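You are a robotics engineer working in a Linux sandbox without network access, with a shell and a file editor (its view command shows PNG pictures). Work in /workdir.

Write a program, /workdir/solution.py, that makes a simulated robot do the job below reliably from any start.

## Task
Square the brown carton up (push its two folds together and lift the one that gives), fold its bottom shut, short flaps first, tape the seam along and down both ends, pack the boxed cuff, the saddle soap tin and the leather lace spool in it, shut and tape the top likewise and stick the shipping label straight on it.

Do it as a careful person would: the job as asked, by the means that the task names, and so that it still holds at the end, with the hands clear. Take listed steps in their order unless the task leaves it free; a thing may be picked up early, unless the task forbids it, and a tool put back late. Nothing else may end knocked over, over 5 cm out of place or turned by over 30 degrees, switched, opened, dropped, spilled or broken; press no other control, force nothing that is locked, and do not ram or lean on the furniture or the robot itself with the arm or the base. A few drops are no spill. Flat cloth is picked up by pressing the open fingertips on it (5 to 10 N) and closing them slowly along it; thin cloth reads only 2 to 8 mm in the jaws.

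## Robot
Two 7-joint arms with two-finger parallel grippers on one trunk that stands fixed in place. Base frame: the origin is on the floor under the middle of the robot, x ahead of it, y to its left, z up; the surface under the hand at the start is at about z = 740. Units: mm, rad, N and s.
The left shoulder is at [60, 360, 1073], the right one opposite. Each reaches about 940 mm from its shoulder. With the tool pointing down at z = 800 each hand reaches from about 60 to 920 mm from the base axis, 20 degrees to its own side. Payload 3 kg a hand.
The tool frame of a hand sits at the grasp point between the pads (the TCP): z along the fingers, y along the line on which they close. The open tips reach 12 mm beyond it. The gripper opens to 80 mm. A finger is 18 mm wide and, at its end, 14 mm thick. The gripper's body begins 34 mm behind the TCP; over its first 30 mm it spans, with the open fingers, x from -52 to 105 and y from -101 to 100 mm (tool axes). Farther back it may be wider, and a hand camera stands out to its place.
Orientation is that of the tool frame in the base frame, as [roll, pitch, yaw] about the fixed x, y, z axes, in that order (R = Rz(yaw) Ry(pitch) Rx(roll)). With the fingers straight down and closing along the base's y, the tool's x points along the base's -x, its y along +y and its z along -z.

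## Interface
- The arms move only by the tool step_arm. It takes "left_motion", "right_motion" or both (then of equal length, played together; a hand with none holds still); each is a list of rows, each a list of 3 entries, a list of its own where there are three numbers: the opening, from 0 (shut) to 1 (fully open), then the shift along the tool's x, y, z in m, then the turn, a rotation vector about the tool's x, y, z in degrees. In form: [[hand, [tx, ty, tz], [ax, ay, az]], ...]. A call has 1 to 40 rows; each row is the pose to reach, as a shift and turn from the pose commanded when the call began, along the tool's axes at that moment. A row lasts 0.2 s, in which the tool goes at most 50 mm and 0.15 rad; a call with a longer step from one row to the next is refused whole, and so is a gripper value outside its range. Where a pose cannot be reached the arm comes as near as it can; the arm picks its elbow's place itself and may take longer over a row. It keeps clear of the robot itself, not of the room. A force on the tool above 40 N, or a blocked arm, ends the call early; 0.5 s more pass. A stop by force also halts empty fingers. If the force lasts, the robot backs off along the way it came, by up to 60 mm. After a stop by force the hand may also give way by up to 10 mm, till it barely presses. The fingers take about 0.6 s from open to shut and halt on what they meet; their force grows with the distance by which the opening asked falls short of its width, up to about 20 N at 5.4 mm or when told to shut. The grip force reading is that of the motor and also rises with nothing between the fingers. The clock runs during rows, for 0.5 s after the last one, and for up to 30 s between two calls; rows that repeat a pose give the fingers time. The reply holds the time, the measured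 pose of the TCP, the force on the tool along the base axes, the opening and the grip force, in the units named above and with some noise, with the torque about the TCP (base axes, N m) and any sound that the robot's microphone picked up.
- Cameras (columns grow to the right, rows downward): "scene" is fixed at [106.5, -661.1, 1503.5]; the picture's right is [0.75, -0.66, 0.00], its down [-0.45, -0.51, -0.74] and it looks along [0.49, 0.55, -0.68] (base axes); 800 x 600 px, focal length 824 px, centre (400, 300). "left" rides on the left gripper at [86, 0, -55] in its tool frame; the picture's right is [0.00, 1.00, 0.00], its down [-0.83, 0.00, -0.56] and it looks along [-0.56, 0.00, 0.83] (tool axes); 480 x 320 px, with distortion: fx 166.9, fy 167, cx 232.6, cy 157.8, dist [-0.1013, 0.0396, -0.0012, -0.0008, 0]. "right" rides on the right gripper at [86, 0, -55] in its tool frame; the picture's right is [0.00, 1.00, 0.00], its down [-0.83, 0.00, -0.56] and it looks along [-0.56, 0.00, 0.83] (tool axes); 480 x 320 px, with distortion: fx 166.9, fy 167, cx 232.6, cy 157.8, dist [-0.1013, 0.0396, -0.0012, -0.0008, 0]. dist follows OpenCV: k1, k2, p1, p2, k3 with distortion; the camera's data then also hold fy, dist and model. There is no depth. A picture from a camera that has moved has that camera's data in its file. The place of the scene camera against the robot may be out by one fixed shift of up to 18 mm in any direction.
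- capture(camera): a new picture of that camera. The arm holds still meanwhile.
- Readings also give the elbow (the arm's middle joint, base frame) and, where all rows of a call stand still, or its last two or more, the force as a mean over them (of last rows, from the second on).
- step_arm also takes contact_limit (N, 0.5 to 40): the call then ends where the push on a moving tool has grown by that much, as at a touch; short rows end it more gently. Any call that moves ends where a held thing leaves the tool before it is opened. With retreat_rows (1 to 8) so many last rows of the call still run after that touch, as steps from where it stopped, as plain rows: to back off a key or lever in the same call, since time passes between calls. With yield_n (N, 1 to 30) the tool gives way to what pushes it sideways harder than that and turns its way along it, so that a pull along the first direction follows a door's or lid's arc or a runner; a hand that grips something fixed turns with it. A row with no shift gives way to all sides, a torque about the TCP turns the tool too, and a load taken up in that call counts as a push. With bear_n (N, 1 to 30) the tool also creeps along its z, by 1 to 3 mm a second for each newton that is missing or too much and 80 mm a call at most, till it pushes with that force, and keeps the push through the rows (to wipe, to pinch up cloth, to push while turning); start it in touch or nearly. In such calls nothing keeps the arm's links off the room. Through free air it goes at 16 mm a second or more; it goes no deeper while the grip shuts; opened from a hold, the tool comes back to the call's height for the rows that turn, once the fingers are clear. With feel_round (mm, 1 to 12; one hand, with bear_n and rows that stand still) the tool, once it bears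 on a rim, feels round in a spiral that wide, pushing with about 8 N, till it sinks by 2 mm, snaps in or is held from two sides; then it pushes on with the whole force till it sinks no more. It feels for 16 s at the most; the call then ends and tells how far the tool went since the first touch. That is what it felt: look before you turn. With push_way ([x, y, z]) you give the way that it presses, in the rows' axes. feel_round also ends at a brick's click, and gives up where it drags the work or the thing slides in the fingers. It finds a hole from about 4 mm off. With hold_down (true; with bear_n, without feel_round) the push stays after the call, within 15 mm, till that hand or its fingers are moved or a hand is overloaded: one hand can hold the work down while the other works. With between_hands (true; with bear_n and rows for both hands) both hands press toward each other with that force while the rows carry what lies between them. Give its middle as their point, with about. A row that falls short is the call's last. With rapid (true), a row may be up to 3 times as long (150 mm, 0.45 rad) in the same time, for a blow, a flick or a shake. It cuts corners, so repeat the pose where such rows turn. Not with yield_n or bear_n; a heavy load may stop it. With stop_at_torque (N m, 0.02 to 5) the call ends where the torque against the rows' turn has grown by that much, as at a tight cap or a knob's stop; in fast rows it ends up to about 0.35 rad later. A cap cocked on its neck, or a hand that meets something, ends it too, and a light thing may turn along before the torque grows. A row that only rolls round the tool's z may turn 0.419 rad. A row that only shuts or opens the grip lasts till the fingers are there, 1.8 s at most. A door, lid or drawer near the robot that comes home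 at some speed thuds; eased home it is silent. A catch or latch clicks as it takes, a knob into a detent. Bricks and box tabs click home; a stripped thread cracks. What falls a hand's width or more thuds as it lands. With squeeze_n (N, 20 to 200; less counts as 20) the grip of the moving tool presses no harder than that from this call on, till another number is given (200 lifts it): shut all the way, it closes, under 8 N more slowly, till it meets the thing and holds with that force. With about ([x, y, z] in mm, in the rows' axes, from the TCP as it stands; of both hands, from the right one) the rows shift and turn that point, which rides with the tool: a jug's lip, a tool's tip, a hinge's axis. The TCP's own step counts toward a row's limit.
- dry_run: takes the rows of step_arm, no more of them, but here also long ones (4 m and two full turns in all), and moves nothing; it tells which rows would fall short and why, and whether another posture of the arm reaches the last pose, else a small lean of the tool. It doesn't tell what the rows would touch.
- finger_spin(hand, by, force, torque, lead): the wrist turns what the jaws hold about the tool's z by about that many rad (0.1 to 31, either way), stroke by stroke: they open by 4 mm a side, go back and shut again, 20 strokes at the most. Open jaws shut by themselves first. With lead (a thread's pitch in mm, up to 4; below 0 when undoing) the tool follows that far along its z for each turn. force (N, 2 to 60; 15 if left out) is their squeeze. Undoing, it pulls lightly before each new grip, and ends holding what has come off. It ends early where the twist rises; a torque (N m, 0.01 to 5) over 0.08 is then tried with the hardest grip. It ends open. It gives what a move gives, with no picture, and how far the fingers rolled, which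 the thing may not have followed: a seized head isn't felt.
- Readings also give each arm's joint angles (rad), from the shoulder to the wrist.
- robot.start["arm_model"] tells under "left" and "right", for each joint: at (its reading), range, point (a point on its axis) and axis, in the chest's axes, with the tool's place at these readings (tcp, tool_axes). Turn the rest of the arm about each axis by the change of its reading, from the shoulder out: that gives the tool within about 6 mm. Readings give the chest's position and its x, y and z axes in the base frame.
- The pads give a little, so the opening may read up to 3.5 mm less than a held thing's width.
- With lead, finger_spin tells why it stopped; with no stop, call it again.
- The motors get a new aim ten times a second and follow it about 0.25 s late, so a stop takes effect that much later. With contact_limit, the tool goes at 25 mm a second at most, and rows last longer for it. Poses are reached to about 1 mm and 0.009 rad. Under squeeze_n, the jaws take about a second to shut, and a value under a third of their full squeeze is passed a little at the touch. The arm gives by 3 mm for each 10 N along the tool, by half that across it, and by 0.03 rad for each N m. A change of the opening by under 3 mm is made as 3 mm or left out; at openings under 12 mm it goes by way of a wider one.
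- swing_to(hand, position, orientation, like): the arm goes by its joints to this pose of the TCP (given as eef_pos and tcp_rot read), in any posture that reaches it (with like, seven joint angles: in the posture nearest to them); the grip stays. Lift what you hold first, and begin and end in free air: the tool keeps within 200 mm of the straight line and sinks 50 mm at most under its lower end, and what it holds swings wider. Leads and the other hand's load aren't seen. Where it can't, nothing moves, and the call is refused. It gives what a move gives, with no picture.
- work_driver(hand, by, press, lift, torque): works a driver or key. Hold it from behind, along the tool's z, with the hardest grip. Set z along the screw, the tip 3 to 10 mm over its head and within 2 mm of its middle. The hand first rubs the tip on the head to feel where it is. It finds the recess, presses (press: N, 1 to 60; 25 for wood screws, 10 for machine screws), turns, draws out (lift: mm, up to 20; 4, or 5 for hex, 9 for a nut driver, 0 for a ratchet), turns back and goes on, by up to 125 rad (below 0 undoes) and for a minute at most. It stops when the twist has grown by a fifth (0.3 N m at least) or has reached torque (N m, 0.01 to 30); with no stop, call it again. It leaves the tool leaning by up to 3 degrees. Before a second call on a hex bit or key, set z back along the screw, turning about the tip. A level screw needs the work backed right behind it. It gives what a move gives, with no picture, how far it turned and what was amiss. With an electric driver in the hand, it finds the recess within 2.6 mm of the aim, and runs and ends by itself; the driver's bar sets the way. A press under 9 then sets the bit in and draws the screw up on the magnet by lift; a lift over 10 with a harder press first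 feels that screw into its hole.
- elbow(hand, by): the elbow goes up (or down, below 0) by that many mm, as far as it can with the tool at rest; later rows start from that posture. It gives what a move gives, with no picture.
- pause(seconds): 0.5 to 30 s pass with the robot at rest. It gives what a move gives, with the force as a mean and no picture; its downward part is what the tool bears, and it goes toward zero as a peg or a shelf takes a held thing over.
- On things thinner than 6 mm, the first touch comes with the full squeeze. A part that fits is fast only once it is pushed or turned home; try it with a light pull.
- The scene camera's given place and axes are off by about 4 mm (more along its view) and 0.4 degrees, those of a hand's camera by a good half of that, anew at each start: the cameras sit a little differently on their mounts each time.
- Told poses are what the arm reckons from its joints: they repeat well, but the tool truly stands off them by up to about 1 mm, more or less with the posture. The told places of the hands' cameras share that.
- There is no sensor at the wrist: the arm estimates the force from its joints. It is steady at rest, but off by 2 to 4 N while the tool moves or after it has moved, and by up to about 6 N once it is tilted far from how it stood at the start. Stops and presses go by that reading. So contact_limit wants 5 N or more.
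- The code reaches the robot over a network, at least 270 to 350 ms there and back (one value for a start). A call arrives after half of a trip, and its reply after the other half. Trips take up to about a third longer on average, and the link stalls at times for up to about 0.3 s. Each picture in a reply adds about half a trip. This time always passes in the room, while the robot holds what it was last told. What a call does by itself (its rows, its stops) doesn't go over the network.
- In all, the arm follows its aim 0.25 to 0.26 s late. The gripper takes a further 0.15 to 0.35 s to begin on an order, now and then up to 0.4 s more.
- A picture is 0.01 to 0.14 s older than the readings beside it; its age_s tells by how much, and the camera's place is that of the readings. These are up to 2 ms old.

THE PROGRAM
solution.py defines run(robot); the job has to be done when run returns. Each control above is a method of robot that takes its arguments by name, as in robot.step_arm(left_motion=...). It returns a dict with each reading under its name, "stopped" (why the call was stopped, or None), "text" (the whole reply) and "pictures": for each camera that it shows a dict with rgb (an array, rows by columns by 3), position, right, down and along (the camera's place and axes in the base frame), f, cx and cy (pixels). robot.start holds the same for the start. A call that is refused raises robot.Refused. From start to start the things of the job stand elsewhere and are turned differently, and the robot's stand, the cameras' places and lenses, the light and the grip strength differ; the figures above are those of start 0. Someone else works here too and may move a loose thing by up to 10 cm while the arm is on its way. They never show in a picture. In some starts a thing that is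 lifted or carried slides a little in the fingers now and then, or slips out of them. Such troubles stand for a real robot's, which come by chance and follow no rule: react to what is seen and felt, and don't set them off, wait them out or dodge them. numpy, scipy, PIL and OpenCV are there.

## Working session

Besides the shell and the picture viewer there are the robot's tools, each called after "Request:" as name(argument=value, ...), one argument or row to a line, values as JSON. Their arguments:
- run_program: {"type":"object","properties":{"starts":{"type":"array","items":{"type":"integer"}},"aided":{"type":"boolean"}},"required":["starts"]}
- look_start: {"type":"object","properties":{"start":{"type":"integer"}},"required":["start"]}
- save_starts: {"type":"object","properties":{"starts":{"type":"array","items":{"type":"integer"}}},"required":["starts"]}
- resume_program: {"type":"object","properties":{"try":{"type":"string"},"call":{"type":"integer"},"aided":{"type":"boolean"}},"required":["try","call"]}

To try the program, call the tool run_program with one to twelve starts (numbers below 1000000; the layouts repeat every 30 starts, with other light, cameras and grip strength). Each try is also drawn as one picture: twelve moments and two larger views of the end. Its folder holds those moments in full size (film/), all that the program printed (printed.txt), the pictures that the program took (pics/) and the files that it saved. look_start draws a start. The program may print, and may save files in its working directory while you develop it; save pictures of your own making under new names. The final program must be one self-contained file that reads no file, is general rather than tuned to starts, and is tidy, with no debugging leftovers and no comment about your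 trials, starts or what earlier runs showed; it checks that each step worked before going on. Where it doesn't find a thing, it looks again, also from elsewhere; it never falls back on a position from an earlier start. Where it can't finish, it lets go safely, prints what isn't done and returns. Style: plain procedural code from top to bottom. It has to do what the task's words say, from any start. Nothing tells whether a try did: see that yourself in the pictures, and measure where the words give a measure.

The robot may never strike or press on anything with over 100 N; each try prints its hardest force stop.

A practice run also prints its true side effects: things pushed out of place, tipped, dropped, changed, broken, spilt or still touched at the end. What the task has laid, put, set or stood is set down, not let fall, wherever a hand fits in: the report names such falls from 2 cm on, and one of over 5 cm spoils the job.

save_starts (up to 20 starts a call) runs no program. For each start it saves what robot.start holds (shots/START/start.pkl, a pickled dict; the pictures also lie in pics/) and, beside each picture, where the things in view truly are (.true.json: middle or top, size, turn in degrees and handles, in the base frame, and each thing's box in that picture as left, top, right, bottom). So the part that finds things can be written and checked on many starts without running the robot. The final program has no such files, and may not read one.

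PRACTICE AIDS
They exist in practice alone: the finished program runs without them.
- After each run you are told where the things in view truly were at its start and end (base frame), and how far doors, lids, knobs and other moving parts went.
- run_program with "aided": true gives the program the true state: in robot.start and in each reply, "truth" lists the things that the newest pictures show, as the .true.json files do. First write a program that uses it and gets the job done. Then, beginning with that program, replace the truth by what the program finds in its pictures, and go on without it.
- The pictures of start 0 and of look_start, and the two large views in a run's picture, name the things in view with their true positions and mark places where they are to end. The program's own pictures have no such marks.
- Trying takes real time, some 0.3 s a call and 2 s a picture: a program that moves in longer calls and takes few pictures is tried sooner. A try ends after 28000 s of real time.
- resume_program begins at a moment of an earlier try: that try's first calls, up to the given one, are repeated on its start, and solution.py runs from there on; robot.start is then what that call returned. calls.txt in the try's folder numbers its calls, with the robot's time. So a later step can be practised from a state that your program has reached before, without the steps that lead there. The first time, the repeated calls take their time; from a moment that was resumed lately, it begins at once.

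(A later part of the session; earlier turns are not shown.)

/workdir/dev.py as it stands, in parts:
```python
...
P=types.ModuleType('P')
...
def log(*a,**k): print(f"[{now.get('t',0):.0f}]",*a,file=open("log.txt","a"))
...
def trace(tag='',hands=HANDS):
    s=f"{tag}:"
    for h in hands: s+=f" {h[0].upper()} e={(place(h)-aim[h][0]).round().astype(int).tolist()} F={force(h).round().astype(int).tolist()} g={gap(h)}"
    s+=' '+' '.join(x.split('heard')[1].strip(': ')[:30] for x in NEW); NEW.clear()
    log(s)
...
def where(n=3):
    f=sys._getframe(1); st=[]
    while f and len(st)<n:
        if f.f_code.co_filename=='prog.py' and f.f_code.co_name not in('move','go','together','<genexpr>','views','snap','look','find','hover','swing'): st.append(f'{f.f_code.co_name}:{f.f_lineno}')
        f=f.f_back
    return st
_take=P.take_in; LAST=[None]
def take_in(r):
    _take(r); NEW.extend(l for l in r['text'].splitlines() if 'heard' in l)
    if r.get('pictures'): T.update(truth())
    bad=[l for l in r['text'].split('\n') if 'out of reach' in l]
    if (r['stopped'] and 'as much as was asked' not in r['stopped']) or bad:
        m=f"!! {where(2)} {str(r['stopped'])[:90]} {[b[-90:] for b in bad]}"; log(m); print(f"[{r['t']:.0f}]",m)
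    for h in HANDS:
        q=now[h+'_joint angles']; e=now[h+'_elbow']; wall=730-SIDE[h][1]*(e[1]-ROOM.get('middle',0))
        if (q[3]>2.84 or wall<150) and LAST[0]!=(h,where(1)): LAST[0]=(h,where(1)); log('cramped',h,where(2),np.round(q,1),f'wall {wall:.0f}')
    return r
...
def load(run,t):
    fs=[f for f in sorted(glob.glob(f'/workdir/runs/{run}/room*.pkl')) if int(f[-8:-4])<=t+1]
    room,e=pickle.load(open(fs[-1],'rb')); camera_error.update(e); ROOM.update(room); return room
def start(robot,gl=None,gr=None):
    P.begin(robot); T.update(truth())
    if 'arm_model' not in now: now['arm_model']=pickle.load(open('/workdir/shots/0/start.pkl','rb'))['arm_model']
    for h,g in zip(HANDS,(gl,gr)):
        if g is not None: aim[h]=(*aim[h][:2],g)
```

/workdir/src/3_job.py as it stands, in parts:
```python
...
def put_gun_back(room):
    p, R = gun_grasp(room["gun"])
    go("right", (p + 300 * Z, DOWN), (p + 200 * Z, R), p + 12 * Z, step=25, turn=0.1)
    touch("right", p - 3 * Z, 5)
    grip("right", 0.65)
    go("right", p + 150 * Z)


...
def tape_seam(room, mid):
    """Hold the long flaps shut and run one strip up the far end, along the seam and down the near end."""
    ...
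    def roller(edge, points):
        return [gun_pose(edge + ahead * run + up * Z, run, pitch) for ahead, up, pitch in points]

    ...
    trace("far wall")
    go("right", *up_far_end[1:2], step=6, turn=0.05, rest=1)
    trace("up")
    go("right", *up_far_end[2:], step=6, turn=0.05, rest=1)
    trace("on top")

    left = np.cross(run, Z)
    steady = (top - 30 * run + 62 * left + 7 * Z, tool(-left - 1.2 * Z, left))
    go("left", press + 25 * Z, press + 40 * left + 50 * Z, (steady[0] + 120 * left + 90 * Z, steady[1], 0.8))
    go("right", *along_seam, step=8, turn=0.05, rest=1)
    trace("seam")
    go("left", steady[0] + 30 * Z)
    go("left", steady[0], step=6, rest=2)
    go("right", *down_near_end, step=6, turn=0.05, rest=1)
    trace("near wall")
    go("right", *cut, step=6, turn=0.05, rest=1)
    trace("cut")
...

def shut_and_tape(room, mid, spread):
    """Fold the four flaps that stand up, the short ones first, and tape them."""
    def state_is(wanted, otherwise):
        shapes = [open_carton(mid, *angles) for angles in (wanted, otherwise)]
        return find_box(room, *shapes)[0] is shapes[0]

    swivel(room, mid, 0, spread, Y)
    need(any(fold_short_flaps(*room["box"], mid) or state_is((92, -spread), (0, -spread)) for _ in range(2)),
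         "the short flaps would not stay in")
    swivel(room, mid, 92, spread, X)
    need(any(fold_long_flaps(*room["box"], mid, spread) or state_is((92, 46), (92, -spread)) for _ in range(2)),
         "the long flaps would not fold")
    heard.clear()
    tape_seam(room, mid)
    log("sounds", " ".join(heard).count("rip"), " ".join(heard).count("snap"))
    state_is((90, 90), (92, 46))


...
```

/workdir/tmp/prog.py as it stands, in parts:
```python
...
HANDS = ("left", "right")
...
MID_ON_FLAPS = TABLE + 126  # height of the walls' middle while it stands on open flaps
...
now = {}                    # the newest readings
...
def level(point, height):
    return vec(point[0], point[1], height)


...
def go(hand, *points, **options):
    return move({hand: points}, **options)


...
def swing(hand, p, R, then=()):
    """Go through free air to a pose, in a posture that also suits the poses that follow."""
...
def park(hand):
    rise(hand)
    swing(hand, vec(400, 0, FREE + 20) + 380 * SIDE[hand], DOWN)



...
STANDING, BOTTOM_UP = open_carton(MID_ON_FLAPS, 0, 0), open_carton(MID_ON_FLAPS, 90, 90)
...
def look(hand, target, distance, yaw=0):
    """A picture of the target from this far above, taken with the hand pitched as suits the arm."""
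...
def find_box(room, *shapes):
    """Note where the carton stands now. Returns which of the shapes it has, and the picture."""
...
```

```bash
cd /workdir; ls runs | tail -8; cat runs/084_start36/log.txt | cut -c1-220 | sed -n 1,200p
```

```text
079_start6
080_start1
080_start41
080_start53
080_start6
081_start6
084_start31
084_start36
[14] table 214 514 leaflet [ 666. -106.  740.] -0.0 [[769.0, -115.0, 873.0], -90.0]
[31] rim [498. 324. 740.] 0.11
[37] rim [395. 285. 740.] 0.0
[42] see flat [399. -87.] -89.8 err [-0.  -6.7] 0.2 
[53] see label [ 509. -468.] 0.0 err [-0.6 -3.4] 0.0 
[72] calibrate right [ 509.7 -465.9    0.9   -1.9] [0.3]
[74] see saddle soap tin [501. 326.] 0.0 err [-1.7 -0.7] 
[93] see saddle soap tin [419. 453.] 0.0 err [-1.5 -0.4] 
[100] see leather lace spool [395. 285.] 0.0 err [-2.6  0.6] 
[111] cramped left ['set_aside:755', 'clear_the_bench:770'] [-0.1  0.  -0.2  2.9 -0.2  0.5 -0.1] wall 236
[112] cramped left ['put_down:744', 'set_aside:759'] [-0.1  0.2 -0.2  2.9 -0.2  0.4 -0.1] wall 232
[115] cramped left ['touch:234', 'put_down:745'] [-0.1  0.2 -0.2  2.9 -0.2  0.4 -0.1] wall 230
[117] cramped left ['grip:229', 'put_down:746'] [-0.1  0.2 -0.2  2.9 -0.2  0.4 -0.1] wall 230
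[119] see leather lace spool [299. 452.] 0.0 err [-2.6  0.4] 
[125] see boxed cuff [529. 198.] 126.0 err [-1.4  2.6] -0.0 
[145] see boxed cuff [539. 453.] 0.3 err [-2.3  0.7] 0.3 
[152] see flat [399. -84.] -90.1 err [-0.3 -4.4] -0.1 
[170] sunk -3.7 -1.2
[189] see flat [466. -18.] -90.5 err [-1.9 -2.6] -0.5 
[205] calibrate left [467.5 -17.4  -1.3  -0.5] [0.8]
[210] see flat [467. -17.] -90.9 err [-0.4 -2.1] -0.9 
[239] open: L e=[2, 7, 1] F=[-1, 13, 0] g=47.9 R e=[2, -3, 6] F=[0, -9, 15] g=41.2 
[275] box 0 [(np.float32(0.85), 503), (np.float32(0.16), 62)]
[275] see box [471.  67.] -90.7 err [0.2 4.4] -0.4 bbf=0 btf=0 bw=88 lbf=0 ltf=0 lw=92 rbf=0 rtf=0 rw=92
[320] box 1 [(np.float32(0.32), -62), (np.float32(0.77), 191)]
[320] see box [465.  70.] -90.6 err [-1. -0.] -0.6 bbf=0 btf=-0 bw=90 fbf=0 lbf=0 lw=90 rbf=0 rw=90
[372] box 0 [(np.float32(0.78), 327), (np.float32(0.36), 85)]
[372] see box [464.  70.] 90.1 err [-0.7 -0.2] -0.5 bbf=0 btf=0 bw=90 fbf=0 lbf=93 lw=90 rbf=92 rw=90
[400] box 0 [(np.float32(0.73), 370)]
[400] see box [459.  70.] -179.3 err [-0.6  0.2] 0.7 bbf=0 bw=93 fbf=0 lbf=93 lw=87 rbf=91 rtf=0 rw=87
[431] box 0 [(np.float32(0.73), 282), (np.float32(0.34), 132)]
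[431] see box [458.  71.] -0.5 err [-0.6  0.1] -0.8 bbf=47 btf=0 bw=93 fbf=46 lbf=93 lw=87 rbf=91 rtf=0 rw=87
[431] handy [ 437. -343.  740.] 77.8104050098658 from [ 357. -523.  740.]
[437] see gun [ 358. -521.] 89.6 err [ 0.6 -0.5] -0.4 
[450] see gun [ 438. -345.] 78.4 err [ 1.4 -1.1] -0.6 
[457] see gun [ 436. -344.] 78.6 err [0.1 0.2] -0.4 
[489] held: L e=[1, -1, 5] F=[-2, 2, 16] g=31.7 R e=[0, 0, 1] F=[1, -1, -6] g=21.8 
[494] far wall: L e=[1, -1, 5] F=[-3, 2, 16] g=32.0 R e=[2, -1, 2] F=[8, -2, -5] g=22.1 rip
[496] up: L e=[1, -1, 5] F=[-4, 2, 16] g=32.0 R e=[2, -1, 1] F=[7, -2, -8] g=22.1 rip
[501] on top: L e=[1, -1, 5] F=[-2, 2, 15] g=32.0 R e=[0, 0, 2] F=[1, 0, 2] g=21.8 rip, rip
[505] cramped left ['tape_seam:1185', 'shut_and_tape:1213'] [ 1.1 -0.5 -1.1  2.6  0.4  0.8 -1.8] wall 130
[514] cramped left ['tape_seam:1186', 'shut_and_tape:1213'] [ 1.1 -0.5 -1.1  2.6  0.4  0.8 -1.8] wall 130
[514] seam: L e=[0, 0, 0] F=[0, 1, 2] g=64.4 R e=[0, -1, 2] F=[2, -1, 2] g=21.8 rip, rip, rip, rip
[525] cramped right ['tape_seam:1190', 'shut_and_tape:1213'] [ 0.5 -0.2  0.5  2.9  2.6  1.2 -0.6] wall 508
[525] near wall: L e=[1, -1, 8] F=[-3, -1, 31] g=64.7 R e=[-4, 1, 1] F=[-9, 0, -4] g=22.1 rip, rip, rip
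[529] cramped right ['tape_seam:1192', 'shut_and_tape:1213'] [ 0.6 -0.4  0.5  2.9  2.6  1.2 -0.2] wall 484
[529] cut: L e=[1, -1, 8] F=[-4, -1, 32] g=64.7 R e=[0, -1, 0] F=[2, -1, -7] g=22.1 snap
[531] cramped left ['tape_seam:1194', 'shut_and_tape:1213'] [ 1.  -0.6 -1.   2.5  0.3  0.9 -1.7] wall 114
[531] cramped right ['tape_seam:1194', 'shut_and_tape:1213'] [ 0.6 -0.4  0.5  2.9  2.6  1.2 -0.2] wall 484
[533] cramped left ['tape_seam:1195', 'shut_and_tape:1213'] [ 1.  -0.6 -1.   2.5  0.3  1.  -1.7] wall 115
[535] cramped left ['tape_seam:1196', 'shut_and_tape:1213'] [ 1.  -0.6 -1.   2.5  0.3  1.  -1.7] wall 115
[535] cramped right ['tape_seam:1196', 'shut_and_tape:1213'] [ 1.  -1.  -0.3  3.   1.9  0.7  0.4] wall 277
[544] cramped left ['put_gun_back:1133', 'tape_seam:1197'] [ 1.  -0.6 -1.   2.5  0.3  1.  -1.7] wall 115
[547] cramped left ['touch:234', 'put_gun_back:1134'] [ 1.  -0.6 -1.   2.5  0.3  1.  -1.7] wall 115
[550] cramped left ['grip:229', 'put_gun_back:1135'] [ 1.  -0.6 -1.   2.5  0.3  1.  -1.7] wall 115
[552] cramped left ['put_gun_back:1136', 'tape_seam:1197'] [ 1.  -0.6 -1.   2.5  0.3  1.  -1.7] wall 115
[552] sounds 11 1
[559] box 0 [(np.float32(0.83), 309), (np.float32(0.63), 268)]
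[559] see box [462.  72.] 0.5 err [0.6 0.3] -0.1 bbf=90 bw=93 fbf=90 ftf=0 lbf=93 lw=87 rbf=91 rw=87
[566] see gun [ 439. -344.] 77.8 err [ 0.7 -1.5] -0.2 
[580] see gun [ 358. -519.] 89.5 err [ 0.8 -0.2] -0.5 
[583] box 0 [(np.float32(0.84), 310), (np.float32(0.68), 203)]
[583] see box [461.  72.] 0.5 err [ 0.5 -0.1] -0.1 bbf=90 bw=93 fbf=90 lbf=93 lw=87 rbf=91 rtf=0 rw=87
[628] box 1 [(np.float32(0.58), 266), (np.float32(0.87), 239)]
[628] see box [500.  65.] -0.9 err [ 2.1 -5.8] bbf=90 btf=2 bw=93 fbf=90 ftf=0 lbf=91 ltf=0 lw=87
[631] box 0 [(np.float32(0.92), 239), (np.float32(0.62), 262)]
[631] see box [499.  66.] 0.1 err [ 1.9 -5. ] bbf=90 btf=2 bw=93 fbf=90 ftf=0 lbf=91 ltf=0 lw=87
[675] box 1 [(np.float32(0.7), 194), (np.float32(0.85), 282)]
[675] see box [466.  71.] -4.0 err [-0.2 -0.8] -2.7 btf=1 bw=92 ftf=0 lbf=90 ltf=0 lw=88 rtf=0 rw=88
[714] box 0 [(np.float32(0.79), 471), (np.float32(0.62), 283)]
[714] see box [466.  71.] -1.2 err [-0.3 -0. ] 2.2 btf=-38 bw=92 ftf=-38 lbf=90 ltf=0 lw=88 rtf=0 rw=88
[719] see boxed cuff [540. 453.] 0.6 err [-0.7  1.1] 0.6 
[744] in: L e=[-1, 0, 0] F=[-2, 2, 1] g=54.5 R e=[0, 0, 1] F=[0, 2, 2] g=64.0 
[746] down 0.4: L e=[0, 0, 0] F=[0, 0, 2] g=54.5 R e=[0, 0, 1] F=[0, 1, 2] g=64.0 
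[758] box 0 [(np.float32(0.74), 417)]
[758] see box [466.  71.] -1.9 err [-0.9 -0.9] 1.6 btf=-38 bw=92 ftf=-38 lbf=90 ltf=0 lw=88 rtf=0 rw=88
[758] inside boxed cuff [465.  59. 740.] 0.82
[764] see saddle soap tin [421. 452.] 0.0 err [-0.5 -0.7] 
[788] in: L e=[0, 0, -1] F=[-2, 2, 4] g=52.1 R e=[0, 0, 1] F=[2, 2, 0] g=64.0 
[790] down -0.2: L e=[0, 0, 0] F=[-3, 0, 4] g=52.1 R e=[0, 0, 1] F=[2, 2, 1] g=64.0 
[803] box 0 [(np.float32(0.74), 414)]
[803] see box [466.  75.] -3.1 err [-0.8  3.4] 0.4 btf=-32 bw=92 ftf=-38 lbf=90 ltf=0 lw=88 rtf=0 rw=88
[803] inside saddle soap tin [462.  32. 740.] 0.78
[808] see leather lace spool [301. 453.] 0.0 err [-1.2  1.1] 
[832] in: L e=[-1, 0, 0] F=[-3, 1, 1] g=42.2 R e=[0, 0, 1] F=[2, 0, 2] g=64.0 
[834] down -0.1: L e=[0, 0, 0] F=[-1, 0, 2] g=42.2 R e=[0, 0, 1] F=[2, 0, 2] g=64.0 
[846] box 0 [(np.float32(0.76), 426)]
[846] see box [465.  64.] -4.0 err [-1.2 -7.5] -0.5 ## btf=-32 bw=92 ftf=-38 lbf=90 ltf=0 lw=88 rtf=-2 rw=88
[846] inside leather lace spool [464.  91. 740.] 0.83
[876] box 0 [(np.float32(0.75), 453)]
[876] see box [470.  71.] -92.2 err [0.1 1.2] -2.7 bbf=90 btf=-37 bw=92 ftf=-37 ltf=0 lw=88 rtf=-1 rw=88
[928] box 0 [(np.float32(0.77), 576), (np.float32(0.65), 332)]
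[928] see box [470.  70.] 88.7 err [-0.2  0.4] -2.4 bbf=90 btf=-37 bw=92 ftf=-37 ltf=91 lw=88 rtf=94 rw=88
[958] box 0 [(np.float32(0.83), 587)]
[958] see box [462.  70.] -176.8 err [ 0.2 -0.2] 2.7 bbf=90 btf=-38 bw=92 fbf=90 ftf=-37 lbf=90 ltf=90 lw=88 rtf=94 rw=88
[990] box 0 [(np.float32(0.86), 302), (np.float32(0.39), -63)]
[990] see box [461.  69.] -0.8 err [-1.  -0.1] -0.0 bbf=90 btf=46 bw=92 fbf=90 ftf=45 lbf=90 ltf=90 lw=88 rtf=94 rw=88
[990] handy [ 437. -343.  740.] 77.8104050098658 from [ 357. -523.  740.]
[997] see gun [ 357. -519.] 89.3 err [ 0.4 -0. ] -0.7 
[1010] see gun [ 437. -347.] 77.6 err [ 1.1 -0.9] -0.4 
[1017] see gun [ 436. -346.] 77.6 err [0.1 0.5] -0.4 
[1050] held: L e=[1, -1, 5] F=[0, 1, 13] g=31.7 R e=[0, 0, 0] F=[1, 0, -4] g=21.8 
[1056] far wall: L e=[1, -1, 5] F=[-2, 0, 13] g=32.0 R e=[2, -1, 1] F=[8, -1, -4] g=22.1 rip
[1058] up: L e=[1, -1, 4] F=[-2, 0, 14] g=32.0 R e=[1, -1, 1] F=[8, 0, -6] g=22.1 rip
[1062] on top: L e=[1, -1, 4] F=[-2, 0, 13] g=32.0 R e=[-2, 0, 1] F=[1, -2, -2] g=21.8 rip, rip
[1075] seam: L e=[0, 0, 0] F=[-1, 1, 4] g=64.4 R e=[-1, -1, 2] F=[0, -1, 0] g=21.8 rip, rip, rip
[1086] cramped right ['tape_seam:1190', 'shut_and_tape:1213'] [ 0.5  0.1  0.5  2.8  2.5  1.4 -0.9] wall 559
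[1086] near wall: L e=[2, 0, 6] F=[-1, 1, 19] g=64.4 R e=[-4, -1, 0] F=[-8, -3, -4] g=22.1 rip, rip
[1090] cramped right ['tape_seam:1192', 'shut_and_tape:1213'] [ 0.5 -0.1  0.5  2.9  2.6  1.3 -0.4] wall 536
[1090] cut: L e=[2, 0, 6] F=[-1, 2, 19] g=64.4 R e=[-1, 0, 0] F=[0, 1, -5] g=22.1 snap
[1093] cramped right ['tape_seam:1194', 'shut_and_tape:1213'] [ 0.5 -0.1  0.5  2.9  2.6  1.3 -0.4] wall 536
[1098] cramped right ['tape_seam:1196', 'shut_and_tape:1213'] [ 1.5 -1.  -0.9  3.   2.   0.5 -0.1] wall 235
[1101] !! ['put_gun_back:1133', 'tape_seam:1197'] None ['row 5 (row 5: joint 5, 6 at its end (1 is at the shoulder); short by 6.0 mm and 0.035 rad)']
[1103] !! ['touch:234', 'put_gun_back:1134'] None [': row 8 (row 8: joint 5, 6 at its end (1 is at the shoulder); short by 4.0 mm and 0.0 rad)']
[1107] !! ['put_gun_back:1136', 'tape_seam:1197'] None [' row 1 (row 1: joint 5, 6 at its end (1 is at the shoulder); short by 32.0 mm and 0.0 rad)']
[1107] sounds 9 1
[1108] !! ['rise:249', 'park:275'] None [' row 1 (row 1: joint 5, 6 at its end (1 is at the shoulder); short by 17.0 mm and 0.0 rad)']
[1123] box 0 [(np.float32(0.93), 308), (np.float32(0.86), 293)]
[1123] see box [462.  72.] -1.3 err [0.1 0. ] -0.3 bbf=90 btf=90 bw=92 fbf=90 ftf=90 lbf=90 ltf=91 lw=88 rtf=94 rw=88
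[1134] see label [ 510. -466.] 0.1 err [-0.1 -0.7] 0.1 
[1155] label pinched roll -35 gap 0.3 q=[-0.39  0.17 -0.04  2.56  1.31  0.8  -3.31]: L e=[0, 0, -1] F=[-2, 1, 1] g=79.9 R e=[1, 1, 0] F=[0, 1, -2] g=0.3 thud
[1162] peeled gap 0.3: L e=[0, 0, -1] F=[-2, 1, 1] g=79.9 R e=[0, 0, 0] F=[1, 0, -2] g=0.3 
[1175] laid: L e=[0, 0, -1] F=[-3, 0, 0] g=79.9 R e=[1, 0, 3] F=[1, -2, 5] g=0.3 
[1180] held: L e=[0, 0, -1] F=[-2, 0, 0] g=79.9 R e=[1, 0, 3] F=[1, -1, 8] g=56.4 
[1183] free: L e=[0, 0, -1] F=[-2, 0, 1] g=79.9 R e=[3, 0, 2] F=[2, 2, 5] g=79.9 
[1195] press: L e=[0, 0, -1] F=[-2, 1, 2] g=79.9 R e=[0, 0, 4] F=[-1, 0, 10] g=32.7 
[1200] press: L e=[0, 0, -1] F=[-1, 1, 3] g=79.9 R e=[0, 0, 4] F=[-1, -1, 11] g=32.3 
[1204] press: L e=[0, 0, -1] F=[-2, 0, 2] g=79.9 R e=[0, 0, 4] F=[-3, 0, 8] g=32.7 
[1209] press: L e=[0, 0, -1] F=[-3, 0, 2] g=79.9 R e=[0, 0, 4] F=[0, 0, 11] g=32.7 
[1218] box 0 [(np.float32(0.71), 177)]
[1218] see box [468.  70.] -1.2 err [-0.1 -0.2] -0.1 bbf=90 btf=90 bw=92 fbf=90 ftf=90 lbf=90 ltf=90 lw=88 rtf=93 rw=88
[1218] label on box [ 7. -1.] -0.1 0.79
```

```bash
cd /workdir; ls runs/084_start36 | tr '\n' ' '; ls runs/084_start36/film runs/084_start36/pics | head -40; cat mont.py; cat tmp/vis.py; cat tmp/off.py; grep -n "108[0-9]\.\|109[0-9]\.\|110[0-9]\." runs/084_start36/calls.txt | cut -c1-200
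```

```text
calls.txt film film.png log.txt pics printed.txt prog.py room0072.pkl room0275.pkl room0320.pkl room0372.pkl room0400.pkl room0431.pkl room0559.pkl room0583.pkl room0628.pkl room0631.pkl room0675.pkl room0714.pkl room0758.pkl room0803.pkl room0846.pkl room0876.pkl room0928.pkl room0958.pkl room0990.pkl room1123.pkl room1218.pkl solution.py v00_find_table_edges.json v00_find_table_edges.png v01_find_leaflet.json v01_find_leaflet.png v02_find_goods.json v02_find_goods.png v03_find_goods.json v03_find_goods.png v04_find_goods.json v04_find_goods.png v05_rim_seen.json v05_rim_seen.png v06_rim_seen.json v06_rim_seen.png v07_find_flat.json v07_find_flat.png v08_survey.json v08_survey.png v09_find_label.json v09_find_label.png v10_calibrate.json v10_calibrate.png v11_calibrate.json v11_calibrate.png v12_calibrate.json v12_calibrate.png v13_still_there.json v13_still_there.png v14_still_there.json v14_still_there.png v15_still_there.json v15_still_there.png v16_still_there.json v16_still_there.png v17_still_there.json v17_still_there.png v18_still_there.json v18_still_there.png v19_find_flat.json v19_find_flat.png v20_find_flat.json v20_find_flat.png v21_calibrate.json v21_calibrate.png v22_calibrate.json v22_calibrate.png v23_calibrate.json v23_calibrate.png v24_find_flat.json v24_find_flat.png v25_find_box.json v25_find_box.png v26_find_box.json v26_find_box.png v27_find_box.json v27_find_box.png v28_find_box.json v28_find_box.png v29_find_box.json v29_find_box.png v30_find_gun.json v30_find_gun.png v31_find_gun.json v31_find_gun.png v32_find_gun.json v32_find_gun.png v33_gun_held.json v33_gun_held.png v34_find_box.json v34_find_box.png v35_find_gun.json v35_find_gun.png v36_find_gun.json v36_find_gun.png v37_find_box.json v37_find_box.png v38_find_box.json v38_find_box.png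 v39_find_box.json v39_find_box.png v40_find_box.json v40_find_box.png v41_find_box.json v41_find_box.png v42_still_there.json v42_still_there.png v43_find_box.json v43_find_box.png v44_still_there.json v44_still_there.png v45_find_box.json v45_find_box.png v46_still_there.json v46_still_there.png v47_find_box.json v47_find_box.png v48_find_box.json v48_find_box.png v49_find_box.json v49_find_box.png v50_find_box.json v50_find_box.png v51_find_box.json v51_find_box.png v52_find_gun.json v52_find_gun.png v53_find_gun.json v53_find_gun.png v54_find_gun.json v54_find_gun.png v55_gun_held.json v55_gun_held.png v56_find_box.json v56_find_box.png v57_find_label.json v57_find_label.png v58_find_box.json v58_find_box.png v59_find_gun.json v59_find_gun.png v60_find_gun.json v60_find_gun.png v61_find_gun.json v61_find_gun.png v62_find_gun.json v62_find_gun.png v63_find_gun.json v63_find_gun.png v64_find_gun.json v64_find_gun.png v65_find_gun.json v65_find_gun.png runs/084_start36/film:
00_0s.png
01_37s.png
02_85s.png
03_125s.png
04_178s.png
05_288s.png
06_426s.png
07_654s.png
08_766s.png
09_916s.png
10_1132s.png
11_1263s.png

runs/084_start36/pics:
000_left.json
000_left.png
000_right.json
000_right.png
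000_scene.json
000_scene.png
006_left.json
006_left.png
012_left.json
012_left.png
017_left.json
017_left.png
020_left.json
020_left.png
024_left.json
024_left.png
028_left.json
028_left.png
033_left.json
033_left.png
038_right.json
038_right.png
042_right.json
042_right.png
046_right.json
import sys,cv2,numpy as np,glob,os
if os.path.exists("/workdir/tmp/a.png"): os.remove("/workdir/tmp/a.png")
# mont.py cols scale files...
cols=int(sys.argv[1]); sc=float(sys.argv[2]); fs=sys.argv[3:]
ims=[]
for f in fs:
    crop=None
    if ':' in f: f,c=f.split(':'); crop=[int(x) for x in c.split(',')]
    im=cv2.imread(f)
    if crop: im=im[crop[1]:crop[3],crop[0]:crop[2]]
    if ims: s=min(W/im.shape[1],H/im.shape[0])
    else: s=sc; W=int(im.shape[1]*s); H=int(im.shape[0]*s)
    im=cv2.resize(im,(min(W,int(im.shape[1]*s)),min(H,int(im.shape[0]*s))),interpolation=cv2.INTER_CUBIC if s>1 else cv2.INTER_AREA)
    t=np.zeros((H,W,3),np.uint8); t[:im.shape[0],:im.shape[1]]=im
    cv2.putText(t,f.split('/')[-1][:-4],(4,14),0,.5,(0,255,0),1); ims.append(t)
while len(ims)%cols: ims.append(np.zeros_like(ims[0]))
cv2.imwrite('/workdir/tmp/a.png',np.vstack([np.hstack(ims[i:i+cols]) for i in range(0,len(ims),cols)]))
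from off import *
import viz,time
def pic(f):
    p=viz.load('/workdir/'+f if f[0]!='/' else f)
    for k in('position','right','down','along'): p[k]=np.array(p[k],float)
    p=with_colours(p); p['gap']=p.get('gap',80 if 'gun' not in f else 52)
    T=p.get('truth') or json.load(open(f.replace('.png','')+'.true.json')); T=T if isinstance(T,list) else T['things']
    p['T']={t['name']:t for t in T}; return p
def files(pat): return sorted(glob.glob('/workdir/'+pat))
def draw(p,shape,s,reach=None,scale=1,shear=0,tag=''):
    radius=max(np.hypot(*q[:,:2].T).max() for q in shape.solids); reach=reach or 1.35*radius+25; scale=150/reach
    o=level(s.centre,shape.height); view,seen=top_view(p,o,reach,scale)
    rgb,_=top_view({**p,'colours':p['rgb']},o,reach,scale); rgb=np.ascontiguousarray(rgb.transpose(1,2,0)[...,::-1])
    L=np.uint8(127+127*likeness(shape.colour,*view)*seen); L=np.dstack([L]*3)
    m=silhouette(p,shape,(*s.centre[:2],yaw_of(s.along),shear),o,reach,scale)
    cs,_=cv2.findContours(m,cv2.RETR_LIST,cv2.CHAIN_APPROX_NONE); cv2.drawContours(L,cs,-1,(0,0,255),1)
    cv2.putText(rgb,tag,(3,14),0,.45,(0,255,0),1)
    return np.hstack([rgb,L])[:300,:602]
def sheet(ims,cols=3,sc=0.8):
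    while len(ims)%cols: ims.append(np.zeros_like(ims[0]))
    cv2.imwrite('/workdir/tmp/a.png',cv2.resize(np.vstack([np.hstack(ims[i:i+cols]) for i in range(0,len(ims),cols)]),None,fx=sc,fy=sc,interpolation=cv2.INTER_AREA))
def calib(run,h):
    fs=files(f'runs/{run}/v*calib{h}.png')
    if not fs: return np.zeros(3)
    name,shape,yaws=('shipping label',LABEL,range(-60,61,6)) if h=='r' else ('leather lace spool',lid('leather lace spool'),(0,))
    A,b=[],[]
    for f,yaw in zip(fs,(0,-90,90)):
        p=pic(f); s=locate(p,shape,vec(*p['T'][name]['centre']),20,yaws); A.append(np.hstack([np.eye(2),rot(Z,yaw)[:2,:2]])); b.append(s.centre[:2])
    a=np.linalg.lstsq(np.vstack(A),np.hstack(b),rcond=None)[0][2:]
    return -LOOK.T@vec(*a,0)
def fix(p,e): p['position']=p['position']+np.array(p['tcp'][1])@e; return p
import sys; sys.path.insert(0,'/workdir')
import os; os.chdir('/workdir/tmp')
import dev; from dev import *
now.update(pickle.load(open('/workdir/shots/0/start.pkl','rb')))
478:478 1086.2 s step_arm
479:479 1090.4 s step_arm
480:480 1093.2 s step_arm
481:481 1095.3 s step_arm
482:482 1097.8 s step_arm
483:483 1100.8 s step_arm
484:484 1103.2 s step_arm
485:485 1105.8 s step_arm
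486:486 1106.8 s step_arm
487:487 1108.0 s step_arm
```

```bash
cd /workdir; python mont.py 2 1.6 runs/084_start36/v34_find_box.png runs/084_start36/v56_find_box.png runs/084_start31/v56_find_box.png runs/084_start36/v58_find_box.png; ls runs/084_start31/*find_box.png | tail -4; cat runs/084_start36/printed.txt | tail; grep -n "rip\|sounds" runs/084_start31/log.txt | cut -c1-160
```

```text
runs/084_start31/v59_find_box.png
runs/084_start31/v60_find_box.png
runs/084_start31/v65_find_box.png
runs/084_start31/v67_find_box.png
[1101] !! ['put_gun_back:1133', 'tape_seam:1197'] None ['row 5 (row 5: joint 5, 6 at its end (1 is at the shoulder); short by 6.0 mm and 0.035 rad)']
[1103] !! ['touch:234', 'put_gun_back:1134'] None [': row 8 (row 8: joint 5, 6 at its end (1 is at the shoulder); short by 4.0 mm and 0.0 rad)']
[1107] !! ['put_gun_back:1136', 'tape_seam:1197'] None [' row 1 (row 1: joint 5, 6 at its end (1 is at the shoulder); short by 32.0 mm and 0.0 rad)']
[1108] !! ['rise:249', 'park:275'] None [' row 1 (row 1: joint 5, 6 at its end (1 is at the shoulder); short by 17.0 mm and 0.0 rad)']
Stopped because the tape gun was not found. Not done: put the tape gun back.
38:[547] far wall: L e=[0, 1, 5] F=[-2, 2, 15] g=31.1 R e=[3, -2, 2] F=[10, -2, -6] g=22.0 rip
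39:[549] up: L e=[0, 1, 5] F=[-3, 3, 16] g=31.1 R e=[3, -2, 0] F=[8, -1, -9] g=22.2 rip
40:[554] on top: L e=[0, 1, 5] F=[-2, 2, 14] g=31.3 R e=[2, -1, 6] F=[9, -1, 5] g=21.9 rip, rip
41:[567] seam: L e=[0, 0, 1] F=[0, 3, 3] g=63.6 R e=[1, 0, 4] F=[2, -2, 2] g=21.9 rip, rip, rip, rip
42:[578] near wall: L e=[2, 1, 8] F=[2, 0, 24] g=63.7 R e=[-3, 1, 1] F=[-8, -1, -1] g=22.1 rip, rip, rip
45:[606] sounds 11 1
93:[1141] far wall: L e=[0, -1, 4] F=[0, 3, 13] g=31.0 R e=[3, -2, 1] F=[10, -1, -7] g=22.0 rip
94:[1143] up: L e=[0, -1, 4] F=[-1, 2, 13] g=31.0 R e=[2, -1, 0] F=[8, -1, -11] g=22.1 rip
95:[1148] on top: L e=[0, -1, 4] F=[0, 2, 13] g=31.1 R e=[1, 0, 2] F=[2, -1, 4] g=21.9 rip, rip
96:[1160] seam: L e=[0, 0, 0] F=[1, 3, 2] g=63.6 R e=[1, -1, 2] F=[2, -1, 2] g=21.9 rip rip, rip, rip
97:[1172] near wall: L e=[2, -1, 6] F=[2, 1, 19] g=63.7 R e=[-4, -1, -1] F=[-5, -1, -5] g=22.2 rip, rip, rip
99:[1199] sounds 11 1
```

View /workdir/tmp/a.png

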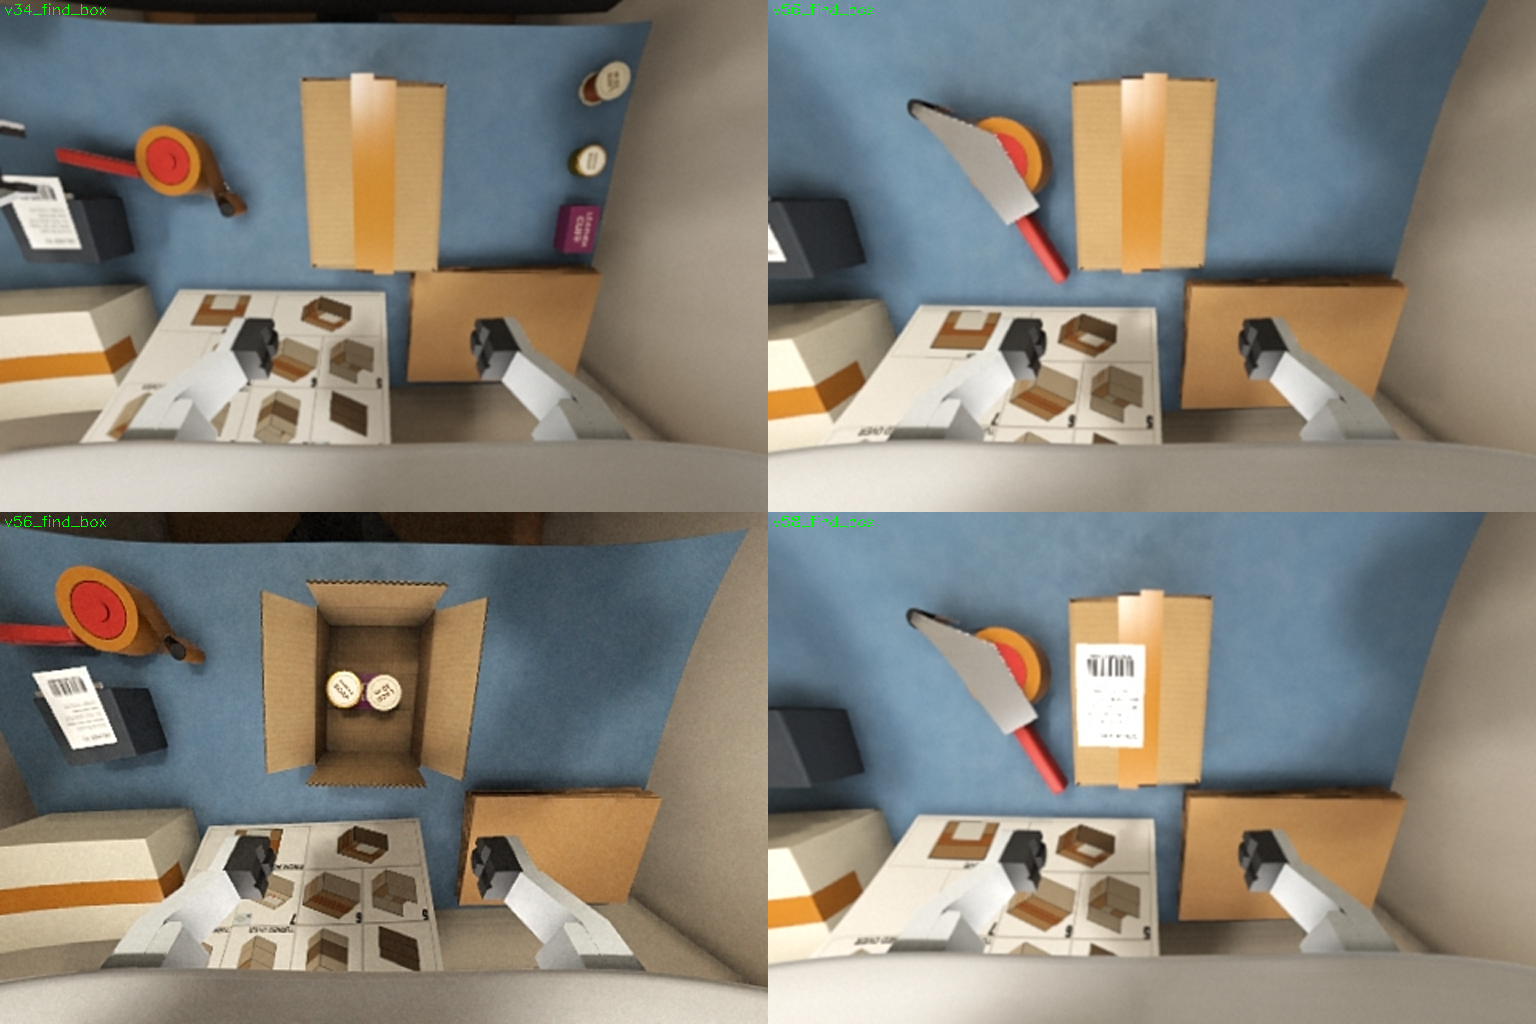

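```bash
cd /workdir; awk '$2>425 && $2<440' runs/084_start36/calls.txt; awk '$2>985 && $2<995' runs/084_start36/calls.txt; python - <<'E'
import sys; sys.path.insert(0,'tmp')
from off import *
m=now['arm_model']['left']
for k in m: print(k,np.round(m[k],2).tolist())
E
cat > build.py <<'E'
import glob,re
src=''.join(open(f).read() for f in sorted(glob.glob('/workdir/src/*.py')))
out=[l for l in src.split('\n') if not re.match(r'\s*(trace|log|cap)\(',l)]
open('/workdir/final.py','w').write('\n'.join(out))
compile('\n'.join(out),'final.py','exec')
print(len(out),'lines; longest',max(map(len,out)))
E
python build.py
```

```text
203 425.9 s swing_to
204 427.1 s step_arm
205 429.6 s swing_to
206 430.8 s step_arm
207 431.2 s capture
208 434.2 s swing_to
209 435.9 s step_arm
210 437.2 s step_arm
211 437.5 s capture
212 439.2 s step_arm
436 985.4 s swing_to
437 987.0 s step_arm
438 989.3 s swing_to
439 990.5 s step_arm
440 990.8 s capture
441 993.9 s swing_to
at [0.1, 0.1, 0.03, 2.2, -0.01, 0.84, 0.14]
range [[-2.86, 2.86], [-1.73, 1.73], [-2.86, 2.86], [0.1, 3.04], [-2.86, 2.86], [-0.58, 3.12], [-3.65, 2.08]]
point [[60.0, 360.0, 0.0], [60.0, 360.0, 0.0], [90.8, 356.9, 314.5], [172.2, 345.9, 306.4], [509.8, 299.9, 111.1], [509.8, 299.9, 111.1], [597.0, 287.9, 4.0]]
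axis [[0.0, 0.0, -1.0], [0.1, 0.99, 0.0], [-0.1, 0.01, -1.0], [0.13, 0.99, -0.0], [-0.74, 0.1, 0.67], [0.14, 0.99, 0.0], [0.0, -0.0, 1.0]]
1367 lines; longest 127Traceback (most recent call last):
  File "<stdin>", line 4, in <module>
    return _wrapfunc(a, 'round', decimals=decimals, out=out)
    return _wrapit(obj, method, *args, **kwds)
    result = getattr(arr, method)(*args, **kwds)
numpy._core._exceptions._UFuncOutputCastingError: Cannot cast ufunc 'multiply' output from dtype('float64') to dtype('bool') with casting rule 'same_kind'
```

```bash
cd /workdir; python - <<'E'
import re
s=open('dev.py').read()
s=s.replace("    for h in HANDS:\n        q=now[h+'_joint angles']","    if VERB: log('  q',where(1),*[f\"{h[0]} {np.round(now[h+'_joint angles'],1)} el{np.round(now[h+'_elbow']).astype(int)}\" for h in VERB])\n    for h in HANDS:\n        q=now[h+'_joint angles']")
s=s.replace("_take=P.take_in; LAST=[None]","_take=P.take_in; LAST=[None]; VERB=[]")
open('dev.py','w').write(s)
s=open('src/3_job.py').read()
old=s[s.index('    go("left", press + 25 * Z, press + 40 * left'):s.index('def shut_and_tape')]
new='''    go("left", press + 25 * Z, press + 40 * left + 50 * Z, press + 150 * left + 120 * Z)
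    swing("left", steady[0] + 80 * left + 110 * Z, steady[1], [steady])
    go("right", *along_seam, step=8, turn=0.05, rest=1)
    trace("seam")
    go("left", (steady[0] + 30 * Z, None, 0.8))
    go("left", steady[0], step=6, rest=2)
    go("right", *down_near_end, step=6, turn=0.05, rest=1)
    trace("near wall")
    go("right", *cut, step=6, turn=0.05, rest=1)
    trace("cut")
    go("left", steady[0] + 70 * Z + 30 * left, steady[0] + 150 * Z + 100 * left)
    park("left")
    go("right", *roller(near, [(40, 20, 55), (0, 50, 65), (-80, 50, 85)]), (ready[0] - 170 * Y, ready[1]), step=20)
    put_gun_back(room)


'''
s=s.replace(old,new)
open('src/3_job.py','w').write(s)
E
cat > solution.py <<'E'
import sys; sys.path.insert(0,'/workdir')
import dev; from dev import *
def run(robot):
    start(robot,1,1); room=load('084_start36',431); dev.VERB[:]=HANDS
    P.tape_seam(room,MID_ON_FLAPS); log(heard)
    P.park('right'); P.find_box(room,BOTTOM_UP)
    c,a=room['box']
    for d in (-1,1):
        for dist,h in ((250,300),(200,200)):
            t=level(c,MID_ON_FLAPS+20)
            p=P.look('left',t+d*dist*X,h); 
E
```

```text
(no output)
```

Request:
resume_program(
  try="084_start36",
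  call=207,
  aided=true,
)

```text
start 36: the program crashed; ended at 588 s after 65 calls; force stops 0; side effects: none; picture: runs/085_start36/film.png
truly, at the start (base frame, mm): brown carton middle [400.0, -5.0, 742.0], turned -90.0 degrees; boxed cuff middle [530.0, 195.0, 758.0], turned -54.0 degrees; brown carton inside top [355.0, -5.0, 818.0], turned -90.0 degrees; saddle soap tin middle [503.0, 327.0, 753.0], turned 15.0 degrees; leather lace spool middle [398.0, 284.0, 758.0], turned -162.0 degrees; shipping label middle [510.0, -465.0, 815.0], turned -90.0 degrees; carton leaflet middle [769.0, -115.0, 873.0], turned -90.0 degrees; brown carton back top flap middle [489.0, -155.0, 751.0], turned to 0.0 degrees (shut 90.0, open 0.0); brown carton right top flap middle [485.0, -185.0, 744.0], turned to -0.0 degrees (shut 90.0, open 0.0); brown carton left top flap middle [485.0, 25.0, 748.0], turned to 0.0 degrees (shut 90.0, open 0.0); label feeder middle [536.0, -465.0, 777.0], turned -90.0 degrees; brown carton left wall middle [400.0, 25.0, 748.0], turned to 2.0 degrees (shut 90.0, open 0.0); card bundle middle [740.0, 325.0, 761.0], turned -90.0 degrees; brown carton front top flap middle [489.0, -5.0, 742.0], turned to 0.0 degrees (shut 90.0, open 0.0); brown carton back wall middle [400.0, -155.0, 751.0], turned to 178.0 degrees (shut 90.0, open 0.0); brown carton right wall middle [400.0, -185.0, 744.0], turned to 2.0 degrees (shut 90.0, open 0.0)
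truly, at the end (base frame, mm): brown carton middle [459.0, -5.0, 866.0], turned 1.0 degrees; boxed cuff middle [541.0, 452.0, 758.0], turned 0.0 degrees; brown carton inside top [458.0, 72.0, 911.0], turned 1.0 degrees; shipping label middle [510.0, -465.0, 815.0], turned -90.0 degrees; brown carton right bottom flap middle [530.0, 75.0, 912.0], turned to 91.3 degrees (shut 90.0, open 0.0); brown carton right wall middle [568.0, 74.0, 866.0], turned to 87.4 degrees (shut 90.0, open 0.0); brown carton back bottom flap middle [464.0, 111.0, 917.0], turned to 90.3 degrees (shut 90.0, open 0.0); brown carton front bottom flap middle [459.0, 34.0, 917.0], turned to 90.4 degrees (shut 90.0, open 0.0); carton leaflet middle [769.0, -115.0, 873.0], turned -90.0 degrees; brown carton right top flap middle [568.0, 74.0, 782.0], turned to 0.0 degrees (shut 90.0, open 0.0); red tape gun middle [427.0, -304.0, 769.0], turned 79.0 degrees; brown carton back wall middle [463.0, 149.0, 866.0], turned to 92.6 degrees (shut 90.0, open 0.0); label feeder middle [536.0, -465.0, 777.0], turned -90.0 degrees; brown carton left bottom flap middle [392.0, 69.0, 911.0], turned to 92.7 degrees (shut 90.0, open 0.0); brown carton front top flap middle [459.0, -4.0, 778.0], turned to 0.6 degrees (shut 90.0, open 0.0); card bundle middle [740.0, 325.0, 761.0], turned -90.0 degrees
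truly, parts that move: brown carton back top flap turns from 90 (shut) to 0 (open) degrees: 0 at the start, 0 to 1.7 on the way, 1.7 at the end; brown carton right top flap turns from 90 (shut) to 0 (open) degrees: -0 at the start, -0 to -0 on the way, 0 at the end; brown carton left top flap turns from 90 (shut) to 0 (open) degrees: 0 at the start, 0 to 0 on the way, -0 at the end; brown carton left wall turns from 90 (shut) to 0 (open) degrees: 2 at the start, 2 to 135 on the way, 87.4 at the end; brown carton front top flap turns from 90 (shut) to 0 (open) degrees: 0 at the start, 0 to 1.5 on the way, 0.6 at the end; brown carton back wall turns from 90 (shut) to 0 (open) degrees: 178 at the start, 45 to 178 on the way, 92.6 at the end; brown carton right wall turns from 90 (shut) to 0 (open) degrees: 2 at the start, 2 to 135 on the way, 87.4 at the end; brown carton right bottom flap turns from 90 (shut) to 0 (open) degrees: -0 at the start, -0 to 150.5 on the way, 91.3 at the end
[588] !! [] None ['as far as the arm can: row 3 (row 3: the arm is stretched; short by 15.0 mm and 0.087 rad)']
Traceback (most recent call last):
  File "solution.py", line 11, in run
    p=P.look('left',t+d*dist*X,h);
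  File "prog.py", line 458, in look
    hover(hand, [(p, R)], 1)
    ~~~~~^^^^^^^^^^^^^^^^^^^
  File "prog.py", line 269, in hover
    swing(hand, level(p, max(height, p[2])), R, [pose[:2] for pose in poses])
    ~~~~~^^^^^^^^^^^^^^^^^^^^^^^^^^^^^^^^^^^^^^^^^^^^^^^^^^^^^^^^^^^^^^^^^^^^
  File "prog.py", line 262, in swing
    need(go(hand, (p, R)), f"the {hand} hand could not get to {p.round()}")
    ~~~~^^^^^^^^^^^^^^^^^^^^^^^^^^^^^^^^^^^^^^^^^^^^^^^^^^^^^^^^^^^^^^^^^^^
  File "prog.py", line 243, in need
    raise Unfinished(complaint)
P.Unfinished: the left hand could not get to [ 724.   72. 1080.]
```

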